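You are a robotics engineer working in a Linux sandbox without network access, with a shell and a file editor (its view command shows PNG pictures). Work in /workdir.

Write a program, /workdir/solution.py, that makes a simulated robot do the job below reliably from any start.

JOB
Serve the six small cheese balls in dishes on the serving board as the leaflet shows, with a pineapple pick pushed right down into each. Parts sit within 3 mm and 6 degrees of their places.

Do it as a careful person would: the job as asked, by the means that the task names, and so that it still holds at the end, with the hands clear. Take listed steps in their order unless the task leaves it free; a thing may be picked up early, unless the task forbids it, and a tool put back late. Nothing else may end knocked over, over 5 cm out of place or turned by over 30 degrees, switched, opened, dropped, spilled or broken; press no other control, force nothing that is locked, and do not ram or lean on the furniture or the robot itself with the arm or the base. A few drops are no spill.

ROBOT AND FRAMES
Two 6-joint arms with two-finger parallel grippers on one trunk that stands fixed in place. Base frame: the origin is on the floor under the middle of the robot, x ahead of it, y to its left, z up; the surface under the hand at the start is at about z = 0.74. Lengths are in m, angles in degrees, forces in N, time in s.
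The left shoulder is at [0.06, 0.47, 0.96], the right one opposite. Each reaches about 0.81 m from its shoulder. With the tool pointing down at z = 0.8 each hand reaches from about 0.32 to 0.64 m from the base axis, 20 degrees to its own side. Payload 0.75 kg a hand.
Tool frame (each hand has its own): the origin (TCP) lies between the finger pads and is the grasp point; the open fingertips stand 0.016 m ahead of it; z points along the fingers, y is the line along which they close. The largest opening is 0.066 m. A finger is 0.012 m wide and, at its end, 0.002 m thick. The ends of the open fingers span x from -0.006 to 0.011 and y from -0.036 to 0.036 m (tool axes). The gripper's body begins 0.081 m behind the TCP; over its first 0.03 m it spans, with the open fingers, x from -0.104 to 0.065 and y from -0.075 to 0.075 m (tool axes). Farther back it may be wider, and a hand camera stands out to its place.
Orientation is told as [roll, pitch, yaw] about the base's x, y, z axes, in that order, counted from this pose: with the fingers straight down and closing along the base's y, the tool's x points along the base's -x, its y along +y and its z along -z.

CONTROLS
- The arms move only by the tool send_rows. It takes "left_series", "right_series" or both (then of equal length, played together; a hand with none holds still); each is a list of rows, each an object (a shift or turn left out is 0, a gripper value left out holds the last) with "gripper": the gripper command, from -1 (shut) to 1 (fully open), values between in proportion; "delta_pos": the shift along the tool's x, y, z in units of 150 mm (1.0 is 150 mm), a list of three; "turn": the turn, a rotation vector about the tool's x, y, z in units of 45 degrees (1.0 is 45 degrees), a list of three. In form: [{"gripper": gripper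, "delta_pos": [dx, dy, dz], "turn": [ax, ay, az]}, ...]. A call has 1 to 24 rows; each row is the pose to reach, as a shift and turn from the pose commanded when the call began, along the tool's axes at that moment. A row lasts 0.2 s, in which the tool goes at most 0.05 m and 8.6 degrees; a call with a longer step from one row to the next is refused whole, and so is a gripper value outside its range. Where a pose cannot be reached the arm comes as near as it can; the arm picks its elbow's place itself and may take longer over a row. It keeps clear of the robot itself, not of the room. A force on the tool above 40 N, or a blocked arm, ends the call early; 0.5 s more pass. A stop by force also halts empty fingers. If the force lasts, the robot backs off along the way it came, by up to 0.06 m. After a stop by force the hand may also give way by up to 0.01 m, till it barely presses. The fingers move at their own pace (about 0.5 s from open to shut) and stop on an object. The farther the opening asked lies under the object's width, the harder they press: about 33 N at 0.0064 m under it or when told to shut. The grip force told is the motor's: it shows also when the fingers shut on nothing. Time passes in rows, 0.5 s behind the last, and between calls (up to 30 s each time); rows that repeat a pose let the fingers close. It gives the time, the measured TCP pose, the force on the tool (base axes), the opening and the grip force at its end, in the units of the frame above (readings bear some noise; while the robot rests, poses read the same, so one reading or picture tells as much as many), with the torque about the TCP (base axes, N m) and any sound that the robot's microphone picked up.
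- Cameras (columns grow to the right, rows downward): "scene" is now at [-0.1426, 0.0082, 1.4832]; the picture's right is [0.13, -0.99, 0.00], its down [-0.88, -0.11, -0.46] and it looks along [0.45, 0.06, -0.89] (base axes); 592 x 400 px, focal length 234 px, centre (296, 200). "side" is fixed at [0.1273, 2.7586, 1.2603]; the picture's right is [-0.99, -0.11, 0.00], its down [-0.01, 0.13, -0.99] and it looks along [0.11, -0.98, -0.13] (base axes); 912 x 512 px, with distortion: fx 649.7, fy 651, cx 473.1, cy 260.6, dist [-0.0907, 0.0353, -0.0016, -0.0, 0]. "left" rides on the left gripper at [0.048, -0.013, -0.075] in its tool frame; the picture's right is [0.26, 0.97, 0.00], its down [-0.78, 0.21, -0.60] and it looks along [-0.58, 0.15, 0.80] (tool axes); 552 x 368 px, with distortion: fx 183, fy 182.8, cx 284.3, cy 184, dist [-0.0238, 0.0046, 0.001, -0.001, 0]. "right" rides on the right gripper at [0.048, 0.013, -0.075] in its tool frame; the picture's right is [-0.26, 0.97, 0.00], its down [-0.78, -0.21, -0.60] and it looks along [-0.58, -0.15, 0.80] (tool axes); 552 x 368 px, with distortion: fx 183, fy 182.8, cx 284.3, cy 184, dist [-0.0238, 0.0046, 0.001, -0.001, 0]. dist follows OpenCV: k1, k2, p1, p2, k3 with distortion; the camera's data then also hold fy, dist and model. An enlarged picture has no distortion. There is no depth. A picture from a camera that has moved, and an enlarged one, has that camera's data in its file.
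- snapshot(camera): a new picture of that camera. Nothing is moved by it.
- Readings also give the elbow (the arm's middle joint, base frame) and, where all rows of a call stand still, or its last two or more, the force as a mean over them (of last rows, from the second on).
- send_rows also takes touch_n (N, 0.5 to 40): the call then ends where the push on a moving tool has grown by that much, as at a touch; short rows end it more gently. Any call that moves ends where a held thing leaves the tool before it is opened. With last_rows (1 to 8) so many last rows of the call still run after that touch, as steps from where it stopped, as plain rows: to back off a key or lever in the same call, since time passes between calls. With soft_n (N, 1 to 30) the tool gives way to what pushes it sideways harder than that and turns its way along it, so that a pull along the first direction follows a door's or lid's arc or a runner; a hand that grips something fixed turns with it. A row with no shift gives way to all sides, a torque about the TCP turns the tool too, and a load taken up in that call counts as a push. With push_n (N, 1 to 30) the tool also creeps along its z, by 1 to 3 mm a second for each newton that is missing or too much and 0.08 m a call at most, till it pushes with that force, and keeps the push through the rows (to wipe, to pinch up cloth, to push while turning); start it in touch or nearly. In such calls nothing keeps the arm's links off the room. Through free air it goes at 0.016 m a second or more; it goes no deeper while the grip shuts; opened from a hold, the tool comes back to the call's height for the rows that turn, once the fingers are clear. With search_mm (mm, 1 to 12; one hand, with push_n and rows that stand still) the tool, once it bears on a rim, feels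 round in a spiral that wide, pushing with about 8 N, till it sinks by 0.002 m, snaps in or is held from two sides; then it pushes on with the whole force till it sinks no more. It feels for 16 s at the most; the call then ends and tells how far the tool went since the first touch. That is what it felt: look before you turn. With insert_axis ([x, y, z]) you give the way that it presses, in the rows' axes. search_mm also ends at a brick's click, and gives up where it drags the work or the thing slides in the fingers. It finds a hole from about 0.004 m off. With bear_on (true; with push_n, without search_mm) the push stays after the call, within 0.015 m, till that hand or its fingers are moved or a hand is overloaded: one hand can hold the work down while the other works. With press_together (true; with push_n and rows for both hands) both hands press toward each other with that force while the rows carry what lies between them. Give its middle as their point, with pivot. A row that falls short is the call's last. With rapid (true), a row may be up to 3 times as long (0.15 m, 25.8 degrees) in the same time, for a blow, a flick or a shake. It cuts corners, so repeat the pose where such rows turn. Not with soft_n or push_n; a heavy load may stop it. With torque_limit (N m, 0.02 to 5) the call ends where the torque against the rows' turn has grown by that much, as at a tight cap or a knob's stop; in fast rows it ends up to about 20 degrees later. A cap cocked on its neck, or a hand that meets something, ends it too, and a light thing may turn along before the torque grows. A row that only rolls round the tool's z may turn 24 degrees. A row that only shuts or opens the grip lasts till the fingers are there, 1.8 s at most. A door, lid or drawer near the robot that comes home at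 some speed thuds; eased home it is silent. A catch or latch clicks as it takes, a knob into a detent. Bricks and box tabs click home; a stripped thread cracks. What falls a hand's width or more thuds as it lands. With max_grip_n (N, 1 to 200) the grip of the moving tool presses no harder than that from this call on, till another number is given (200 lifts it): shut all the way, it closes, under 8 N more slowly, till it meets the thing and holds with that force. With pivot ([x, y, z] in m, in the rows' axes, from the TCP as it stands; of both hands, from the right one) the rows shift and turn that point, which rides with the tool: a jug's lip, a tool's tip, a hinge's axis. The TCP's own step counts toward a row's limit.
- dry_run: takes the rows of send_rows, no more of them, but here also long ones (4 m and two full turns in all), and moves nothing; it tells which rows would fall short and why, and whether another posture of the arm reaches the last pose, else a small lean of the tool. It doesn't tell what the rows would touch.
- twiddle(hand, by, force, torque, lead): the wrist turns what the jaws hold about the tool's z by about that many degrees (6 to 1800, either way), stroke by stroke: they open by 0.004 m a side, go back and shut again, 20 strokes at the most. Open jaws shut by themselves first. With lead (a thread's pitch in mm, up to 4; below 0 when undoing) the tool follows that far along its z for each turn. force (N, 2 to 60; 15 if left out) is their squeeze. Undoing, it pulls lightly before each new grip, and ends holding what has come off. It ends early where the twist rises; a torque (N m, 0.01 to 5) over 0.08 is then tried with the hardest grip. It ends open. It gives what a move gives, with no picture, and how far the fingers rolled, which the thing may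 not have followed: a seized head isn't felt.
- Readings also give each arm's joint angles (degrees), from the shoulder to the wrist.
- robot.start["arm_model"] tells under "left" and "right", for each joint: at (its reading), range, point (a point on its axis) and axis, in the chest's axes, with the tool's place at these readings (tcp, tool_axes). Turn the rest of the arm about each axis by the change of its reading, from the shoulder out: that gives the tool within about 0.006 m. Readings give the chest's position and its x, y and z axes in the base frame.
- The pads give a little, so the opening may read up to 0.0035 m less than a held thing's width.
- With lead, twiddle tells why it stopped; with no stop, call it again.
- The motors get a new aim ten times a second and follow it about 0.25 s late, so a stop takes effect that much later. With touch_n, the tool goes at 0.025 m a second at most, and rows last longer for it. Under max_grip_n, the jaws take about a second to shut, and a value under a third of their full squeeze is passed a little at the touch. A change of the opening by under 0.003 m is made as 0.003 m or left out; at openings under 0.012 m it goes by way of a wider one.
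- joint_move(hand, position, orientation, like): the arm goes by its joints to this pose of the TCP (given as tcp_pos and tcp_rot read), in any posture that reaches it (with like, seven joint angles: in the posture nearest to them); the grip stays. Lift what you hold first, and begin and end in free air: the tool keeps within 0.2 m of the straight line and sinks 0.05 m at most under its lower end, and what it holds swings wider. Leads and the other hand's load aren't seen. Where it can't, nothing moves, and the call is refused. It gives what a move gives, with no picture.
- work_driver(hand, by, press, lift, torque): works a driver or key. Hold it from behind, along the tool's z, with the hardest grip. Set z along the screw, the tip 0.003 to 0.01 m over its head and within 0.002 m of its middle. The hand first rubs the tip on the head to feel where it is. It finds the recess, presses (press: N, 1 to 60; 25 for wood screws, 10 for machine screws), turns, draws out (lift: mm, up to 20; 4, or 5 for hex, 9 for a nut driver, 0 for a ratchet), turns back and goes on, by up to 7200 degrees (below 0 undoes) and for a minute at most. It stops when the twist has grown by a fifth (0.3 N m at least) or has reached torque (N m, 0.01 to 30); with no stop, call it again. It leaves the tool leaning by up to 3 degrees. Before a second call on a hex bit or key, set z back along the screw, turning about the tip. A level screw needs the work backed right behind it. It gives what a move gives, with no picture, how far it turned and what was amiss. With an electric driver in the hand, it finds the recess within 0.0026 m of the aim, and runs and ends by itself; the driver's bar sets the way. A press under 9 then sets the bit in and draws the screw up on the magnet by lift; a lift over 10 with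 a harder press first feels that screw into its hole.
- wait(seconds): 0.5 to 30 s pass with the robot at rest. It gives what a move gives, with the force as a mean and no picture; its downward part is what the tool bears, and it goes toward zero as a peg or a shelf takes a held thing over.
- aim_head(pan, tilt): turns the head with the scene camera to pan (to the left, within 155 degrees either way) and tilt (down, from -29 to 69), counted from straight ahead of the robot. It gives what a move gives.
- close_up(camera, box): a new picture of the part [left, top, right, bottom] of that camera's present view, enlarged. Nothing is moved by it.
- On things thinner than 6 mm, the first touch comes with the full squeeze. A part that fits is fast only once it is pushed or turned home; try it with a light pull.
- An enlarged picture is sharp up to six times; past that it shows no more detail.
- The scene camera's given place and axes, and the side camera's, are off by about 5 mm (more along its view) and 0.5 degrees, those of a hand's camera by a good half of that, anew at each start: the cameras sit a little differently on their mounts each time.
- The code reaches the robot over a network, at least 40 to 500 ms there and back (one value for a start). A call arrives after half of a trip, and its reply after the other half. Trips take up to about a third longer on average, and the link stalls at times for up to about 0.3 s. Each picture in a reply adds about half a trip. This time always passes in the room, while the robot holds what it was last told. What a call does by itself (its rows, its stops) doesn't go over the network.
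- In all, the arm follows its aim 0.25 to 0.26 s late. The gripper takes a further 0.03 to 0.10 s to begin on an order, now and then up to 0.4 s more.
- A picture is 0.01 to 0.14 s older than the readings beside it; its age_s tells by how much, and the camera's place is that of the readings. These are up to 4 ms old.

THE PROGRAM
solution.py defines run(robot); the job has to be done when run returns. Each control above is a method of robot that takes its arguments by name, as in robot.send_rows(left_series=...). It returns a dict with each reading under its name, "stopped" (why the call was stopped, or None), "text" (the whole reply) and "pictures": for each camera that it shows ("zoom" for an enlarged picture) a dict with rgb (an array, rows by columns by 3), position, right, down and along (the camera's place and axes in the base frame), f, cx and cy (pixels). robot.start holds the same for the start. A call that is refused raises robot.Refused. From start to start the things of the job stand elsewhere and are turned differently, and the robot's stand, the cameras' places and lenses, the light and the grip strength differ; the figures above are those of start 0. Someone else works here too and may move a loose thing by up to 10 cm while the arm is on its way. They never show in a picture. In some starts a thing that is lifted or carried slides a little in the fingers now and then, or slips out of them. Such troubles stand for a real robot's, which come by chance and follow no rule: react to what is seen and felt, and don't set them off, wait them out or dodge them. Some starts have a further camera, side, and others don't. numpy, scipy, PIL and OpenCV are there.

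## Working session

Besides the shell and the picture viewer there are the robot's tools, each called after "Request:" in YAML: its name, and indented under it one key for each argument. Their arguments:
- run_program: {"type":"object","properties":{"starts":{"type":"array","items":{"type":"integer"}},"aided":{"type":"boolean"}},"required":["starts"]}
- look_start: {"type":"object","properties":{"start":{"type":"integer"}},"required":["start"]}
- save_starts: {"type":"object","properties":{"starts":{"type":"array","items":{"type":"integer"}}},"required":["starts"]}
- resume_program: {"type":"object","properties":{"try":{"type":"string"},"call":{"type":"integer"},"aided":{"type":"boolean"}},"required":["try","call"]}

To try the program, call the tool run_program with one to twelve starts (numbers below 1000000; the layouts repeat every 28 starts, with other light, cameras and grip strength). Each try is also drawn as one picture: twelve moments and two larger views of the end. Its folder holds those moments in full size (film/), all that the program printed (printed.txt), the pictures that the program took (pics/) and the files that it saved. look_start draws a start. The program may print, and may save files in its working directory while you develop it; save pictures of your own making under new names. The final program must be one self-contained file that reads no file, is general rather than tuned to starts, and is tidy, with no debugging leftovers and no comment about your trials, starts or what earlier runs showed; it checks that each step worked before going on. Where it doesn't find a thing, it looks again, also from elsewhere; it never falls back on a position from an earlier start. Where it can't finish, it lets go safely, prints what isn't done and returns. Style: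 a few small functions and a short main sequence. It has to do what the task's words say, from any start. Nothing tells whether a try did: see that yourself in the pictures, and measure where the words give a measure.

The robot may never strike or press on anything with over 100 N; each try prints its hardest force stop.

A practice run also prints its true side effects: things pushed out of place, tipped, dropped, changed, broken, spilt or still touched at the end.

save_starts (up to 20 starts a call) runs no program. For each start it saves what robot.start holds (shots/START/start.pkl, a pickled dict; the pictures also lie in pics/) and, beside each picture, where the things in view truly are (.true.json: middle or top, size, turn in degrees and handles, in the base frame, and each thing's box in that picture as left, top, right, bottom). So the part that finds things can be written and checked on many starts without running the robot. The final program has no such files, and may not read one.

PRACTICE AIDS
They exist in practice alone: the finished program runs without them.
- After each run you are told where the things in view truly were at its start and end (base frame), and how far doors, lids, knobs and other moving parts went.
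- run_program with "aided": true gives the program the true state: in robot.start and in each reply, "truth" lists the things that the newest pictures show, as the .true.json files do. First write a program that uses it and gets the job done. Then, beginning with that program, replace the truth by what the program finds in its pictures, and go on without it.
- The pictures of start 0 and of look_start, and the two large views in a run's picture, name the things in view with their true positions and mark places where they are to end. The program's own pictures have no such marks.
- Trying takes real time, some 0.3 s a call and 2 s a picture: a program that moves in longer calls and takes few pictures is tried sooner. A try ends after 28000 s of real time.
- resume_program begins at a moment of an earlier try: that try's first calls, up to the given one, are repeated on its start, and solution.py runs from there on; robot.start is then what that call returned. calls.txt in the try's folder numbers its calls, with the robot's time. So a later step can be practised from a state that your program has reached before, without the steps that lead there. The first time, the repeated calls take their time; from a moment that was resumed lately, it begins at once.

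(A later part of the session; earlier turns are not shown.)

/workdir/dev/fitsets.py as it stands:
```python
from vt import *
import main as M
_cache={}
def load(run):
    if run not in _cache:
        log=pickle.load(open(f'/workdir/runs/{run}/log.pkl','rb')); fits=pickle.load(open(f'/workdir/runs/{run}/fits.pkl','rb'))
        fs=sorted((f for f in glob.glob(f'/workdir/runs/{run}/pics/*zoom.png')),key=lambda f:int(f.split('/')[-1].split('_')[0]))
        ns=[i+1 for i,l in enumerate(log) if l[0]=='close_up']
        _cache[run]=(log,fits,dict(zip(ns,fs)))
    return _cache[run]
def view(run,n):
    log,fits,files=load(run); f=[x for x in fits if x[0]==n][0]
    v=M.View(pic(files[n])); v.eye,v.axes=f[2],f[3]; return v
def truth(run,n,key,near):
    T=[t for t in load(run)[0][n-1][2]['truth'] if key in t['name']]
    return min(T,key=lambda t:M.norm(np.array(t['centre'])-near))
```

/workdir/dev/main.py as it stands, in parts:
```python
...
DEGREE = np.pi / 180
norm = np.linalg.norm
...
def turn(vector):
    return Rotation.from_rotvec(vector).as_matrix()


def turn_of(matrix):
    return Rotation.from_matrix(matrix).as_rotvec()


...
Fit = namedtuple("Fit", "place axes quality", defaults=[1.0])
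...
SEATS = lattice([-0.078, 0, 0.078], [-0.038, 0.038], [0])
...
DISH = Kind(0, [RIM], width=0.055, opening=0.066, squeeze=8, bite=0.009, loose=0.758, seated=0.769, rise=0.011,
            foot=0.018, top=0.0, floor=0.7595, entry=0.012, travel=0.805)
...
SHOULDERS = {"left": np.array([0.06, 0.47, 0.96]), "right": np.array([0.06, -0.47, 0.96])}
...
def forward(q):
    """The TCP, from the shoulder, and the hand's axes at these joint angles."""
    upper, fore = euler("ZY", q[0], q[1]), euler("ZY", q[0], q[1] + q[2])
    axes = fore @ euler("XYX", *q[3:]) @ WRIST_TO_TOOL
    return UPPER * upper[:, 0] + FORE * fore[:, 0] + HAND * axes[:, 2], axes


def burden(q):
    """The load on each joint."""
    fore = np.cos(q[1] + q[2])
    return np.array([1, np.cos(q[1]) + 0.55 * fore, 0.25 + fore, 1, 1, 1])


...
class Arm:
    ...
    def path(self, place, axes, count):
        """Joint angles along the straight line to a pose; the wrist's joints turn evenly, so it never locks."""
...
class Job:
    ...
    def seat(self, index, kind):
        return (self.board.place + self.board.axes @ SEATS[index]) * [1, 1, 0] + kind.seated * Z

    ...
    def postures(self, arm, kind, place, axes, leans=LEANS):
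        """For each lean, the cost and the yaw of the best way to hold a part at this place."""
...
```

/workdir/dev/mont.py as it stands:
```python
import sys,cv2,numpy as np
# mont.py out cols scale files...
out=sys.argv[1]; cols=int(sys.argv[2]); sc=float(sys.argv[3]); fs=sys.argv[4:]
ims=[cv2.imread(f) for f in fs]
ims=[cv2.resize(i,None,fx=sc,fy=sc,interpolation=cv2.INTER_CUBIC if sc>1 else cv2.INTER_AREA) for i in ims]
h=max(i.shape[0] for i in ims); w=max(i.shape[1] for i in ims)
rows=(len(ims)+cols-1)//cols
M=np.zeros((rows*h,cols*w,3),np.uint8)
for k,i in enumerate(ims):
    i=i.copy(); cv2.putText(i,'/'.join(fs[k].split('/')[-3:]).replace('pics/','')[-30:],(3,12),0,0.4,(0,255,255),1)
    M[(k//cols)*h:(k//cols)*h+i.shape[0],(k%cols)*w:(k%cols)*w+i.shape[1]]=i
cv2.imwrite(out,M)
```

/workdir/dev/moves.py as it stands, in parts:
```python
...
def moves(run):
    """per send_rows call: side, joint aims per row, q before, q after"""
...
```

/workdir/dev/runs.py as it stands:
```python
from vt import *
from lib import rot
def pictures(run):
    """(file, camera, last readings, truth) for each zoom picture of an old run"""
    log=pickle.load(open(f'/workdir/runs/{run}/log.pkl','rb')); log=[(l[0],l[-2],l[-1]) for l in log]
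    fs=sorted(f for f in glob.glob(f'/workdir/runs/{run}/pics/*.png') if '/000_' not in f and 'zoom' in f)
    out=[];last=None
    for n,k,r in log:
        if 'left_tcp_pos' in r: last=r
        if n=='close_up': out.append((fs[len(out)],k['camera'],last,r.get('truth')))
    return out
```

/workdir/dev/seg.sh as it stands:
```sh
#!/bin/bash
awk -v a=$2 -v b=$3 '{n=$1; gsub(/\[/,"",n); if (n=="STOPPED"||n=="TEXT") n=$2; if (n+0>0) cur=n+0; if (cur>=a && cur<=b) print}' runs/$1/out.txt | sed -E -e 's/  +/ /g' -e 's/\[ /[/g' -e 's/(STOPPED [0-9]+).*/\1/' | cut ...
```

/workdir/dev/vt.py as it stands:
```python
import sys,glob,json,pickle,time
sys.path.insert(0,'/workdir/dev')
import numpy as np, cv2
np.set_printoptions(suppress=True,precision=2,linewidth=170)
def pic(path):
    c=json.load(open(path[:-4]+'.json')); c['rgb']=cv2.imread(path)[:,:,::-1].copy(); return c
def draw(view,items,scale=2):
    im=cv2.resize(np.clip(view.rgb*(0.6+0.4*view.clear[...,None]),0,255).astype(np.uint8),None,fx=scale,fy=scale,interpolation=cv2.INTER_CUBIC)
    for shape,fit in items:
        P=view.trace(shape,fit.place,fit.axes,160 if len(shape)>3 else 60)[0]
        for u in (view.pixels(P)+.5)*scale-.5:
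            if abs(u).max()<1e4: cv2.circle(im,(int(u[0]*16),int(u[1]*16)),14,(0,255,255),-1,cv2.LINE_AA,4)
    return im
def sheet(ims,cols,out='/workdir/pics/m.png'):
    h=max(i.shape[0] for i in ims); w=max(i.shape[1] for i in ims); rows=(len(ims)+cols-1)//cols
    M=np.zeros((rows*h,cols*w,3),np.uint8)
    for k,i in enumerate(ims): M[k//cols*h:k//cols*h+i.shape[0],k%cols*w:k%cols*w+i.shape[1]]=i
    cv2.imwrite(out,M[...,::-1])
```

View /workdir/pics/m.png

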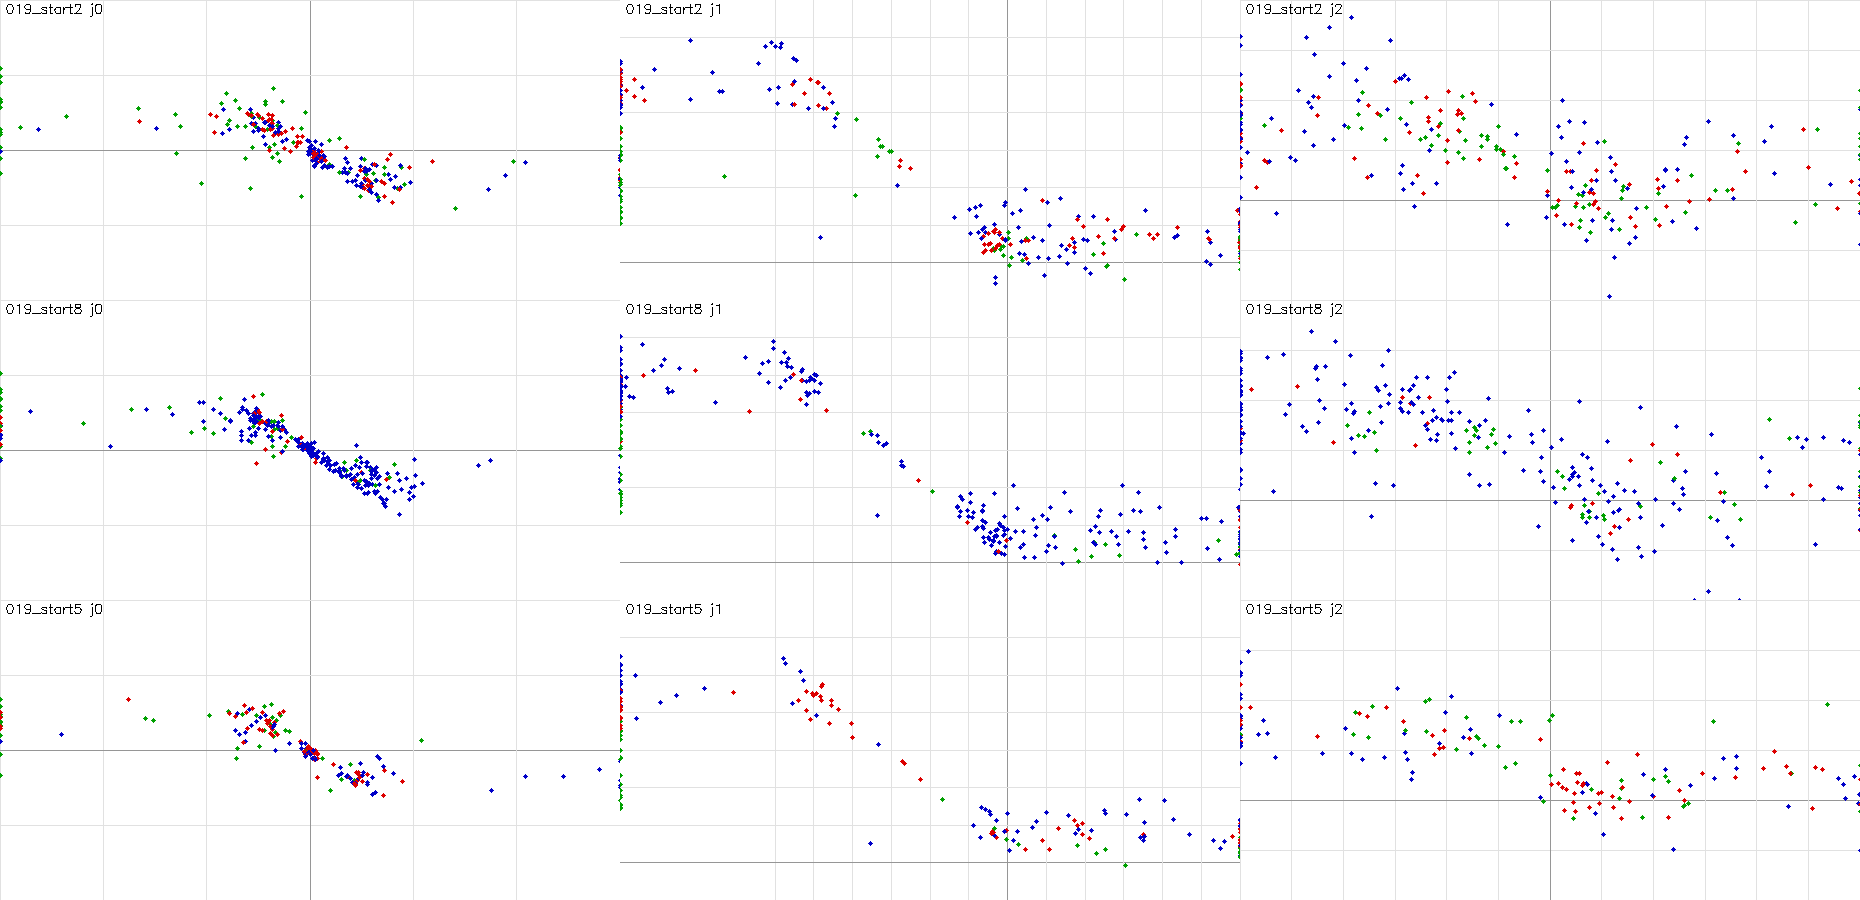

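```bash
cd /workdir; cat > dev/acc2.py <<'E'
import sys,pickle,numpy as np,re
sys.path.insert(0,'/workdir/dev'); import main as M
np.set_printoptions(suppress=True,precision=1,linewidth=170,sign=' ')
R={}
for run in sys.argv[1:]:
    log=pickle.load(open(f'/workdir/runs/{run}/log.pkl','rb')); fits=pickle.load(open(f'/workdir/runs/{run}/fits.pkl','rb'))
    txt=open(f'/workdir/runs/{run}/out.txt').read()
    gos={int(m[1]):np.array(m[2].split(),float) for m in re.finditer(r'(\d+) go x\d+ miss \[(.*?)\]',txt)}
    grips=[(int(m[1]),float(m[2])) for m in re.finditer(r'(\d+) grip (\S+) ->',txt)]
    board=None; by={}
    for f in fits:
        if f[1]=='board': board=f[-1]
        by.setdefault(f[0],[]).append((f,board))
    for n,fs in by.items():
        names=[f[1] for f,b in fs]
        kind={('coat+','rim'):'ball',('cherry+','rim','coat+'):'pineapple'}.get(tuple(names)) or ('dish' if names==['rim'] and fs[0][0][-1][0][2]>0.79 else None)
        if not kind: continue
        n1=[g for g,w in grips if g>n and w>5]
        if not n1 or n1[0]-1 not in gos or any(k in by for k in range(n+1,n1[0])): continue
        n1=n1[0]; b=fs[0][1]; held=fs[0][0][-1][0]; seats=b[0]+M.SEATS@b[1].T; k=M.norm(seats-held,axis=1).argmin()
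        near=lambda n,key,p:min((np.array(t['centre']) for t in log[n-1][2]['truth'] if key in t['name']),key=lambda c:M.norm(c-p),default=np.zeros(3))
        tb=[t for t in log[n-1][2]['truth'] if 'board' in t['name']][0]; ts=np.array(tb['centre'])+M.turn(np.radians(tb['yaw'])*M.Z)@(M.SEATS[k]-0.03*M.X)
        if kind=='dish': home,th=seats[k],ts
        else: home=(seats[k]+fs[1][0][-1][0])/2; th=(ts+near(n,'dish',home))/2
        t0=near(n,kind,held)
        if M.norm(t0-held)>0.02: continue
        end=home+0.015*M.Z; t1,t2=near(n1-1,kind,end),near(n1+1,kind,end)
        side=log[n-1][1]['camera']; out=(home-M.SHOULDERS[side])[:2]; out/=M.norm(out); B=np.array([out,[-out[1],out[0]]])
        f=lambda v:B@v[:2]*1e3
        vis=f((home-held)-(th-t0)); read=B@gos[n1-1][:2]; tot=f(t1-th)
        row=np.r_[vis,read,tot-vis-read,f(t2-t1),f(t2-th)]; R.setdefault((run[4:],side,kind),[]).append(row)
print('vision reading unexplained release final (radial,tangential)')
for k,v in R.items(): print('%-8s %-5s %-5s %2d'%(k[0],k[1],k[2][:4],len(v)),'mean',np.mean(v,0),'sd',np.std(v,0))
E
python3 dev/acc2.py 019_start2 019_start8 019_start5 019_start19; cd dev; cat > lag4.py <<'E'
from moves import *
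D=np.degrees
np.set_printoptions(precision=2)
for run in sys.argv[1:]:
  for side in ('left','right'):
    ms=[m for m in moves(run) if 5<=len(m['aims'])<24 and m['side']==side and abs(m['aims'][-2]-m['aims'][-3]).max()<1e-6 and M.forward(m['q1'])[0][2]+0.96>0.8]
    if len(ms)<30: continue
    o=np.zeros((2,6))
    for j in range(6):
        for w in (0,1):
            y=[(m['q1'][j]-m['aims'][-2][j])/M.burden(m['q1'])[j] for m in ms if (m['aims'][-2][j]<m['aims'][-1][j]-1e-5 if w==0 else m['aims'][-2][j]>m['aims'][-1][j]+1e-5)]
            o[w,j]=D(np.median(y))
    print(run,side,len(ms),o[0],o[1])
print(D(M.LAGS))
E
python3 lag4.py 019_start2 019_start8 019_start5 019_start19
```

```text
vision reading unexplained release final (radial,tangential)
start2   left  dish   6 mean [-0.2  0.5  0.5  0.   0.2 -0.5  0.5 -0.2  1.1 -0.1] sd [ 0.7  0.5  0.4  0.5  0.3  0.6  0.4  0.5  0.5  0.7]
start2   right ball   6 mean [ 0.2  0.1  0.3 -0.2  0.4  0.6 -0.2  0.   0.6  0.5] sd [ 0.5  0.5  0.8  0.3  0.3  0.3  0.6  0.5  1.1  0.7]
start2   left  ball   1 mean [ 1.1  0.3  0.7  0.4  0.5  0.5  0.   0.   2.3  1.2] sd [ 0.  0.  0.  0.  0.  0.  0.  0.  0.  0.]
start2   right pine   3 mean [ 0.4 -0.3 -0.3  0.2  0.1  0.9  0.8  0.5  1.1  1.4] sd [ 0.7  0.2  1.3  0.2  0.3  0.1  0.6  1.   1.4  1. ]
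start2   left  pine   1 mean [-0.   0.2 -0.6 -0.6  0.4  0.1  0.   0.  -0.3 -0.4] sd [ 0.  0.  0.  0.  0.  0.  0.  0.  0.  0.]
start8   left  dish   6 mean [-0.3  0.2  0.3 -0.7 -0.1  0.2 -0.1  0.1 -0.2 -0.1] sd [ 1.2  0.6  0.4  0.4  0.7  0.5  0.5  0.5  1.1  0.9]
start8   right ball   6 mean [-0.1 -0.1 -0.2 -0.  -0.7  0.6 -0.1  0.  -1.1  0.6] sd [ 0.8  0.2  0.5  0.6  0.3  0.4  0.6  1.9  0.9  1.9]
start8   left  ball   3 mean [-0.1 -0.1  1.2  0.  -0.   0.1  0.2 -0.2  1.2 -0.2] sd [ 0.3  0.2  0.6  0.5  0.2  0.2  0.4  0.9  0.7  1.4]
start8   right pine   3 mean [-0.9 -0.3 -0.1  0.7 -0.8  0.8 -0.5 -0.4 -2.3  0.8] sd [ 0.5  0.2  0.4  0.6  0.2  0.8  0.4  0.3  0.5  1.2]
start5   left  dish   6 mean [ 0.   0.6  0.2  0.  -0.4  0.5  0.  -0.2 -0.2  0.9] sd [ 0.6  0.3  0.7  0.3  0.5  0.3  0.4  0.3  1.   0.7]
start5   left  ball   2 mean [-0.9  1.8 -0.6  0.4  0.3 -0.1  0.3 -0.3 -0.8  1.7] sd [ 1.1  1.2  0.1  0.   0.3  0.2  1.1  0.3  0.3  1.6]
start5   right ball   4 mean [ 0.1  0.1  0.2 -0.1 -0.9 -0.9  1.7 -0.4  1.2 -1.3] sd [ 0.5  0.6  1.   0.3  0.7  0.5  4.6  1.3  5.3  1.4]
start5   right pine   3 mean [-0.5 -0.1 -0.   0.3 -1.  -1.1  0.7  1.5 -0.8  0.6] sd [ 0.4  1.1  0.4  0.3  0.5  0.6  1.6  2.5  0.7  2.2]
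start19  left  dish   5 mean [ 2.8  2.1  0.   0.3  0.4 -0.8 -0.1  0.3  3.1  1.9] sd [  91.1  129.3    0.6    0.6    0.6    0.5    0.8    0.3   91.5  129.3]
019_start2 left 181 [0.16 1.77 0.77 0.21 0.27 0.19] [-0.17  0.26  0.04 -0.24 -0.18 -0.18]
019_start2 right 199 [0.14 1.79 0.64 0.11 0.17 0.13] [-0.19  0.25  0.1  -0.16 -0.11 -0.12]
019_start8 left 152 [0.19 1.8  0.66 0.07 0.23 0.12] [-0.16  0.27  0.08 -0.18 -0.06 -0.1 ]
019_start8 right 213 [0.19 1.75 0.74 0.19 0.28 0.04] [-0.19  0.28  0.07 -0.12 -0.12 -0.11]
019_start5 left 135 [0.11 1.78 0.71 0.26 0.36 0.15] [-0.16  0.31  0.01 -0.07 -0.16 -0.14]
019_start5 right 134 [0.18 1.73 0.63 0.16 0.19 0.18] [-0.18  0.29  0.13 -0.2  -0.09 -0.27]
019_start19 left 31 [0.22 1.77 0.8  0.29 0.25 0.38] [-0.22  0.32 -0.04 -0.4  -0.04 -0.34]
[[ 0.18  1.72  0.85  0.18  0.24  0.12]
 [-0.17  0.38  0.04 -0.08 -0.12 -0.2 ]]
```

```bash
cd /workdir; cat > dev/rel.py <<'E'
import sys,pickle,numpy as np,re
sys.path.insert(0,'/workdir/dev'); import main as M
np.set_printoptions(suppress=True,precision=1,linewidth=170)
for run in sys.argv[1:]:
    log=pickle.load(open(f'/workdir/runs/{run}/log.pkl','rb')); txt=open(f'/workdir/runs/{run}/out.txt').read()
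    for m in re.finditer(r'(\d+) grip (43.0|25.0) -> (\S+) at \[(.*?)\] q (.*)',txt):
        n=int(m[1]); p=np.array(m[4].split(),float)/1e3
        if p[2]>0.81: continue
        side='left' if 'left_series' in log[n-1][1] else 'right'
        near=lambda n,key:min((np.array(t['centre']) for t in log[n-1][2]['truth'] if key in t['name']),key=lambda c:M.norm(c-p))*1e3
        b=[near(k,'ball') for k in (n-1,n,n+1)]; d=[near(k,'dish') for k in (n-1,n,n+1)]
        tcp=[np.array(log[k-1][2][side+'_tcp_pos'])*1e3 for k in (n-1,n,n+1)]
        if max(M.norm((b[1]-b[0])[:2]),M.norm((b[2]-b[1])[:2]))>1.5: print(run[4:],n,side,m[2],'w',m[3],'z',b[0][2],'open',b[1]-b[0],'rise',b[2]-b[1],'dish',d[2]-d[0],'tcp',tcp[1]-tcp[0],tcp[2]-tcp[1],m[5])
E
python3 dev/rel.py 019_start2 019_start8 019_start5; cd dev; cat > lag5.py <<'E'
from moves import *
D=np.degrees
L=np.radians([[0.17,1.77,0.70,0.17,0.25,0.14],[-0.18,0.28,0.07,-0.16,-0.12,-0.15]])
rows=[]
for run in sys.argv[1:]:
    for m in moves(run):
        A=m['aims']
        if 5<=len(A)<24 and abs(A[-2]-A[-3]).max()<1e-6 and (abs(A[-2]-A[-1])[:3]>1e-4).all():
            t=A[-2]+np.where(A[-2]>A[-1]+1e-5,L[1],np.where(A[-2]<A[-1]-1e-5,L[0],L.mean(0)))*M.burden(m['q1'])
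            (p,a),(p0,a0)=M.forward(m['q1']),M.forward(t); d=(p+a@M.TIP-p0-a0@M.TIP)*1e3; c,s=np.cos(t[0]),np.sin(t[0])
            B=np.array([[c,s,0],[-s,c,0],[0,0,1]]); rows.append((m['i'],B@d,B@D(M.turn_of(a@a0.T)),D(abs(t-m['q0'])),D(m['q1']),np.sign(A[-2]-A[-1])))
I=np.array([r[0] for r in rows]); E=np.array([np.r_[r[1],r[2]] for r in rows]); np.set_printoptions(precision=2)
print(len(E),E.mean(0),E.std(0))
for k in (1,2,3,5):
    ok=np.flatnonzero(I[k:]-I[:-k]==k); print(k,len(ok),np.array([np.corrcoef(E[ok,j],E[ok+k,j])[0,1] for j in range(6)]))
W=np.array([r[3] for r in rows]); S=np.array([r[5] for r in rows]); Q=np.array([r[4] for r in rows])
for big in (0,1):
  for s1 in (-1,1):
    for s2 in (-1,1):
      for low in (1,0):
        ok=((W[:,1]>1)==big)&(S[:,1]==s1)&(S[:,2]==s2)&((Q[:,2]<60)==low)
        if ok.sum()>3: print('big',big,s1,s2,'low',low,ok.sum(),E[ok,:3].mean(0),E[ok,:3].std(0))
E
python3 lag5.py 019_start2 019_start8 019_start5
```

```text
start2 775 right 25.0 w 24.5 z 775.0 open [0. 0. 0.] rise [0. 2. 0.] dish [0. 0. 0.] tcp [-0.6 -2.3 -6.9] [ 0.2  0.5 50.3] [ 51. -25.  43.  16.  55. -45.]
start8 202 right 43.0 w 43.0 z 780.0 open [ 3. -3. -5.] rise [0. 0. 0.] dish [0. 0. 0.] tcp [-0.2 -0.5 -0.1] [ 1.  -1.  45.2] [ 61. -22.  43.  -6.  46.   5.]
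start8 611 right 25.0 w 25.2 z 775.0 open [4. 5. 0.] rise [0. 0. 0.] dish [1. 1. 0.] tcp [ -2.1  -4.4 -10.6] [ 1.5 -0.9 43. ] [ 45. -21.  38.   1.  50. -11.]
start5 232 right 43.0 w 42.7 z 776.0 open [ 0. -2. -1.] rise [0. 0. 0.] dish [ 0. -1.  0.] tcp [0.8 0.2 0.7] [ 0.  -0.5 49.6] [ 52. -22.  41.  -0.  49.   4.]
start5 301 right 43.0 w 41.9 z 775.0 open [ 2. -1.  1.] rise [ 5.  8. 40.] dish [ 2.  2. 43.] tcp [ 1.5 -0.4  0.8] [ 0.9 -1.2 44. ] [ 57. -33.  64.  -1.  37.   4.]
start5 337 left 43.0 w 42.8 z 779.0 open [-3. -2. -4.] rise [0. 0. 0.] dish [0. 0. 0.] tcp [ 0.  -0.1  0.1] [ 1.  -1.1 45.5] [-56. -37.  71.   5.  36.   4.]
start5 636 right 25.0 w 24.7 z 775.0 open [-4.  5.  0.] rise [0. 0. 0.] dish [0. 0. 0.] tcp [-1.4 -4.9 -9.7] [ 0.9 -0.3 44.2] [ 56. -22.  39.  20.  55. -49.]
1041 [-0.06  0.02 -0.09  0.01  0.03 -0.01] [1.01 0.81 1.39 0.14 0.2  0.17]
1 418 [0.4  0.26 0.39 0.49 0.28 0.15]
2 162 [0.29 0.14 0.21 0.51 0.19 0.07]
3 69 [0.16 0.09 0.42 0.42 0.2  0.25]
5 10 [-0.56 -0.45 -0.05  0.21 -0.23 -0.21]
big 0 -1 -1 low 1 9 [0.15 0.04 1.1 ] [0.88 0.41 2.52]
big 0 -1 -1 low 0 14 [ 0.02 -0.25 -0.03] [1.2  0.55 0.54]
big 0 -1 1 low 1 55 [0.34 0.16 0.9 ] [0.94 0.78 1.78]
big 0 -1 1 low 0 73 [ 0.69 -0.05  0.57] [0.85 0.67 0.83]
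big 0 1 -1 low 1 73 [-0.35 -0.07 -0.5 ] [1.06 0.8  1.78]
big 0 1 -1 low 0 74 [-0.49  0.    0.09] [0.8  0.77 0.91]
big 0 1 1 low 1 53 [-0.38 -0.03 -1.  ] [1.   0.77 1.6 ]
big 0 1 1 low 0 44 [0.02 0.04 0.25] [0.88 0.72 0.99]
big 1 -1 -1 low 1 12 [ 0.3  -0.39  1.21] [0.97 0.82 1.28]
big 1 -1 -1 low 0 151 [-0.09  0.07 -0.55] [1.02 0.79 0.91]
big 1 -1 1 low 1 11 [-0.5  -0.11 -0.2 ] [0.81 1.19 0.93]
big 1 -1 1 low 0 41 [ 0.44  0.12 -0.37] [0.71 0.76 0.72]
big 1 1 -1 low 1 100 [-0.09 -0.03  0.13] [0.9  0.92 1.81]
big 1 1 -1 low 0 78 [-0.23  0.08 -0.13] [1.1  0.76 0.88]
big 1 1 1 low 1 86 [-0.61 -0.13 -0.99] [0.84 0.81 1.72]
big 1 1 1 low 0 167 [0.14 0.11 0.24] [1.01 0.9  0.85]
```

```bash
cd /workdir; dev/seg.sh 019_start19 157 190 | cut -c1-200; grep -h learn runs/019_start19/out.txt | sed -n '6p;$p' | cut -c1-250; cat > dev/t6.py <<'E'
from runs import *
from main import *
import main as M
np.set_printoptions(precision=1,suppress=True,linewidth=200)
class R: start=pickle.load(open('/workdir/shots/19/start.pkl','rb'))
job=Job(R); job.board=Fit(np.array([0.326,0.034,.758]),turn(6*DEGREE*Z)); job.leaflet=Fit(np.array([.66,0,.74]),LEVEL)
for arm in job.arms:
    c,y=job.postures(arm,DISH,np.array([.224,.186,.758]),LEVEL); print(arm.side,c,np.degrees(y))
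    print(job.postures(arm,DISH,job.seat(3,DISH),LEVEL)[0])
E
cd dev; python3 t6.py; python3 - <<'E'
import pickle
L=pickle.load(open('/workdir/runs/019_start19/log.pkl','rb'))
for i in range(169,178):
    n,k,r=L[i]; print(i+1,n,r.get('right_tcp_pos'),r.get('right_tcp_rot'),r.get('right_joint angles'),r.get('right_elbow'))
E
ls /workdir/runs/019_start19/film
```

```text
 157 rim q0.99 d[-0.5 -0. -0.5] turn[0.1 -0. -0. ] | true [407. 6. 769.] err [-5.1 12.1 -0.4] tilt 0 yaw -144.0
[157 328s 394s] check misfit 0.12 [1, 1, 1, 0, 1, 1]
[162 342s 408s] find_board (array([320.9, 46.7, 758. ]), np.float64(-173.2), 0.87)
[166 352s 420s] survey dish(218,198,758,0) dish(414,602,758,0) dish(847,514,758,0) dish(831,381,758,0)
[166 352s 420s] choose right dish [218.3 198.2 758. ] lean 40 seat 3 goal 3
 171 grip 66.0 -> 66.0 at [217.6 204.1 812.5] q [71. -21. 39. 31. 41. -54.]
 172 rim q0.99 d[-1. 1.2 0.9] turn[0. 0. 0.] | true [224. 186. 758.] err [-6.7 13.4 0.9] tilt 0 yaw 110.0
 172 rim q0.99 d[0.1 -0.4 0.5] turn[-0.7 -0.1 -0. ] | true [224. 186. 758.] err [-6.6 13. 1.4] tilt 0 yaw 110.0
 TEXT 173 right hand out of reach, approached as far as the arm can: row 2 (row 2: the arm would meet the robot's body; short by 0.01 m and 0.0 degree
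 TEXT 174 right hand out of reach, approached as far as the arm can: row 3 (row 3: the arm would meet the robot's body; short by 0.006 m and 0.0 degre
 TEXT 175 right hand out of reach, approached as far as the arm can: row 3 (row 3: the arm would meet the robot's body; short by 0.017 m and 1.0 degre
 TEXT 176 right hand out of reach, approached as far as the arm can: row 3 (row 3: the arm would meet the robot's body; short by 0.013 m and 1.0 degre
 176 go x4 miss [-10.3 -17.5 54.5]
dish: the hand does not get there
 177 grip 73.0 -> 66.0 at [205.2 186.9 820.1] q [71. -21. 35. 27. 52. -47.]
dish: row 1 steps farther than a row can; nothing moved
 178 grip 73.0 -> 66.0 at [205.2 186.8 820.1] q [71. -21. 35. 27. 52. -48.]
dish: row 1 steps farther than a row can; nothing moved
 179 grip 73.0 -> 66.0 at [205.2 186.8 820.2] q [71. -21. 35. 27. 52. -47.]
dish: row 1 steps farther than a row can; nothing moved
 180 grip 73.0 -> 66.0 at [205.2 186.7 820.2] q [71. -21. 35. 27. 52. -48.]
dish: row 1 steps farther than a row can; nothing moved
 181 grip 73.0 -> 66.0 at [205.1 186.7 820.3] q [71. -21. 35. 27. 52. -48.]
dish: row 1 steps farther than a row can; nothing moved
 182 grip 73.0 -> 66.0 at [205.1 186.7 820.4] q [71. -21. 35. 27. 52. -48.]
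dish: row 1 steps farther than a row can; nothing moved
 183 grip 73.0 -> 66.0 at [205.1 186.7 820.6] q [71. -21. 35. 27. 52. -47.]
dish: row 1 steps farther than a row can; nothing moved
 184 grip 73.0 -> 66.0 at [205.3 186.4 820.5] q [71. -21. 36. 27. 52. -48.]
Not done: dish on 1 seats, and what follows.
END calls 184 sim 384.0 real 448
[21 48s 53s] learn ('left', array([1.2, 1.4, 0.9, 1. , 0.7, 1.4]), array([-0.3,  0.4, -0.2,  1.4, -1.1, -2.3,  0.1,  0.3, -0.1]), array([-11.5,  11. ,   3.2]))
[41 100s 106s] learn ('right', array([1.2, 0.5, 0.3, 0.9, 0.8, 0.9]), array([-0.5, -0.3,  0.2,  2.7,  2. , -1.5,  0. ,  0. , -0. ]), array([2.3, 6.2, 0.3]))
left [  4.9   4.    3.9 105.8 109.4 116.6 118.2 115.7 110.4 106.6 104.8   4.4   4.6   5.5   7.4] [ -10.    0.    0.    0.    0.    0.  -90. -110. -110. -110. -110. -120. -130. -130. -150.]
[4.4 3.4 2.6 1.8 1.2 0.7 0.4 0.1 0.1 0.2 0.4 0.7 1.1 1.8 3. ]
right [491.9 485.3 482.3 582.8 586.5 593.  596.5 591.7 591.  129.3 107.9   3.4   2.5   2.8   4.8] [ -4.  -4.  -4.  -4.  -4.  -4.  96.  96.  96.  86. 106. 106. 106. 106. 106.]
[484.2 463.2 446.6 431.2 427.3   1.9   0.4   0.1   0.    0.    0.2   0.6   0.9   1.5   2.3]
170 send_rows [0.2214, 0.1921, 0.8236] [-3.1, -39.6, 107.9] [70.5, 57.7, 0.0, 50.3, 31.3, 41.4, -54.5] [0.1549, -0.201, 1.0701]
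171 send_rows [0.2213, 0.1921, 0.8237] [-3.1, -39.6, 107.9] [70.5, 57.7, 0.0, 50.3, 31.3, 41.4, -54.5] [0.1549, -0.201, 1.0701]
172 close_up None None None None
173 send_rows [0.2207, 0.1905, 0.8173] [-2.6, -39.0, 107.7] [70.5, 58.2, 0.0, 50.3, 31.2, 41.7, -54.4] [0.156, -0.1999, 1.0669]
174 send_rows [0.2197, 0.1902, 0.822] [-1.8, -38.2, 107.4] [70.6, 58.3, 0.0, 48.8, 29.9, 43.9, -52.7] [0.1551, -0.2001, 1.0669]
175 send_rows [0.2156, 0.1842, 0.822] [0.4, -35.9, 106.3] [70.7, 58.2, 0.0, 47.9, 28.2, 47.3, -50.2] [0.1551, -0.2001, 1.0669]
176 send_rows [0.2111, 0.1774, 0.8324] [3.2, -33.5, 105.1] [70.7, 57.6, 0.0, 46.2, 26.8, 52.4, -47.4] [0.1538, -0.201, 1.0699]
177 send_rows [0.2108, 0.1773, 0.8315] [3.2, -33.5, 105.0] [70.7, 57.6, 0.0, 46.5, 26.8, 52.3, -47.5] [0.154, -0.201, 1.0711]
178 send_rows [0.2108, 0.1772, 0.8315] [3.3, -33.5, 105.0] [70.7, 57.6, 0.0, 46.5, 26.8, 52.3, -47.5] [0.154, -0.201, 1.0711]
00_0s.png
01_20s.png
02_51s.png
03_73s.png
04_98s.png
05_127s.png
06_153s.png
07_190s.png
08_225s.png
09_267s.png
10_332s.png
11_384s.png
```

```bash
cd /workdir; grep -m3 find_board runs/019_start19/out.txt; grep -m12 ' board q' runs/019_start19/out.txt | cut -c1-60; python3 - <<'E'
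import sys; sys.path.insert(0,'dev')
from fitsets import *
import subprocess
log,fits,files=load('019_start19'); print(list(files)[:6])
import os
subprocess.run(['python3','dev/mont.py','pics/m.png','2','1.2',files[list(files)[1]]]+['runs/019_start19/fits/'+f for f in sorted(os.listdir('runs/019_start19/fits'))[1:6:2]])
E
```

```text
[5 5s 8s] find_board (array([320.9,  46.5, 758. ]), np.float64(-173.4), 0.85)
[46 115s 121s] find_board (array([320.9,  46.5, 758. ]), np.float64(-173.4), 0.84)
[47 115s 127s] find_board (array([320.9,  46.4, 758. ]), np.float64(-173.4), 0.85)
   8 board q0.79 d[ 7.6 -6.2 -4.6] turn[ 0.1  0.1 -1.2] | tr
   11 board q0.76 d[-2.4 -3.7  2.4] turn[-0.4  0.6 -0.3] | t
   14 board q0.80 d[ 0.9  0.6 -0.8] turn[-0.1  0.5 -0.1] | t
   16 board q0.83 d[ 0.5 -0.1  0.3] turn[ 0.4  0.1 -0.1] | t
   18 board q0.73 d[-0.4 -0.5 -0.5] turn[ 0.2 -0.1 -0.1] | t
   21 board q0.81 d[ 0.9  1.3 -0.1] turn[-0.1  0.2 -0. ] | t
   28 board q0.79 d[ 8.6  4.  -1.3] turn[ 0.8 -2.4 -0. ] | t
   31 board q0.77 d[ 0.3  0.9 -0.1] turn[ 0.4 -0.6 -0.2] | t
   34 board q0.74 d[-0.3 -0.3 -0.4] turn[-0.2 -0.3 -0.2] | t
   36 board q0.79 d[-0.4 -0.   0.3] turn[ 0.3 -0.1 -0.1] | t
   38 board q0.79 d[ 0.  -0.1 -0.6] turn[-0.1 -0.3 -0.1] | t
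   41 board q0.72 d[-0.4 -0.1  0.6] turn[-0.3 -0.3  0.1] | t
[4, 5, 8, 9, 11, 14]
```

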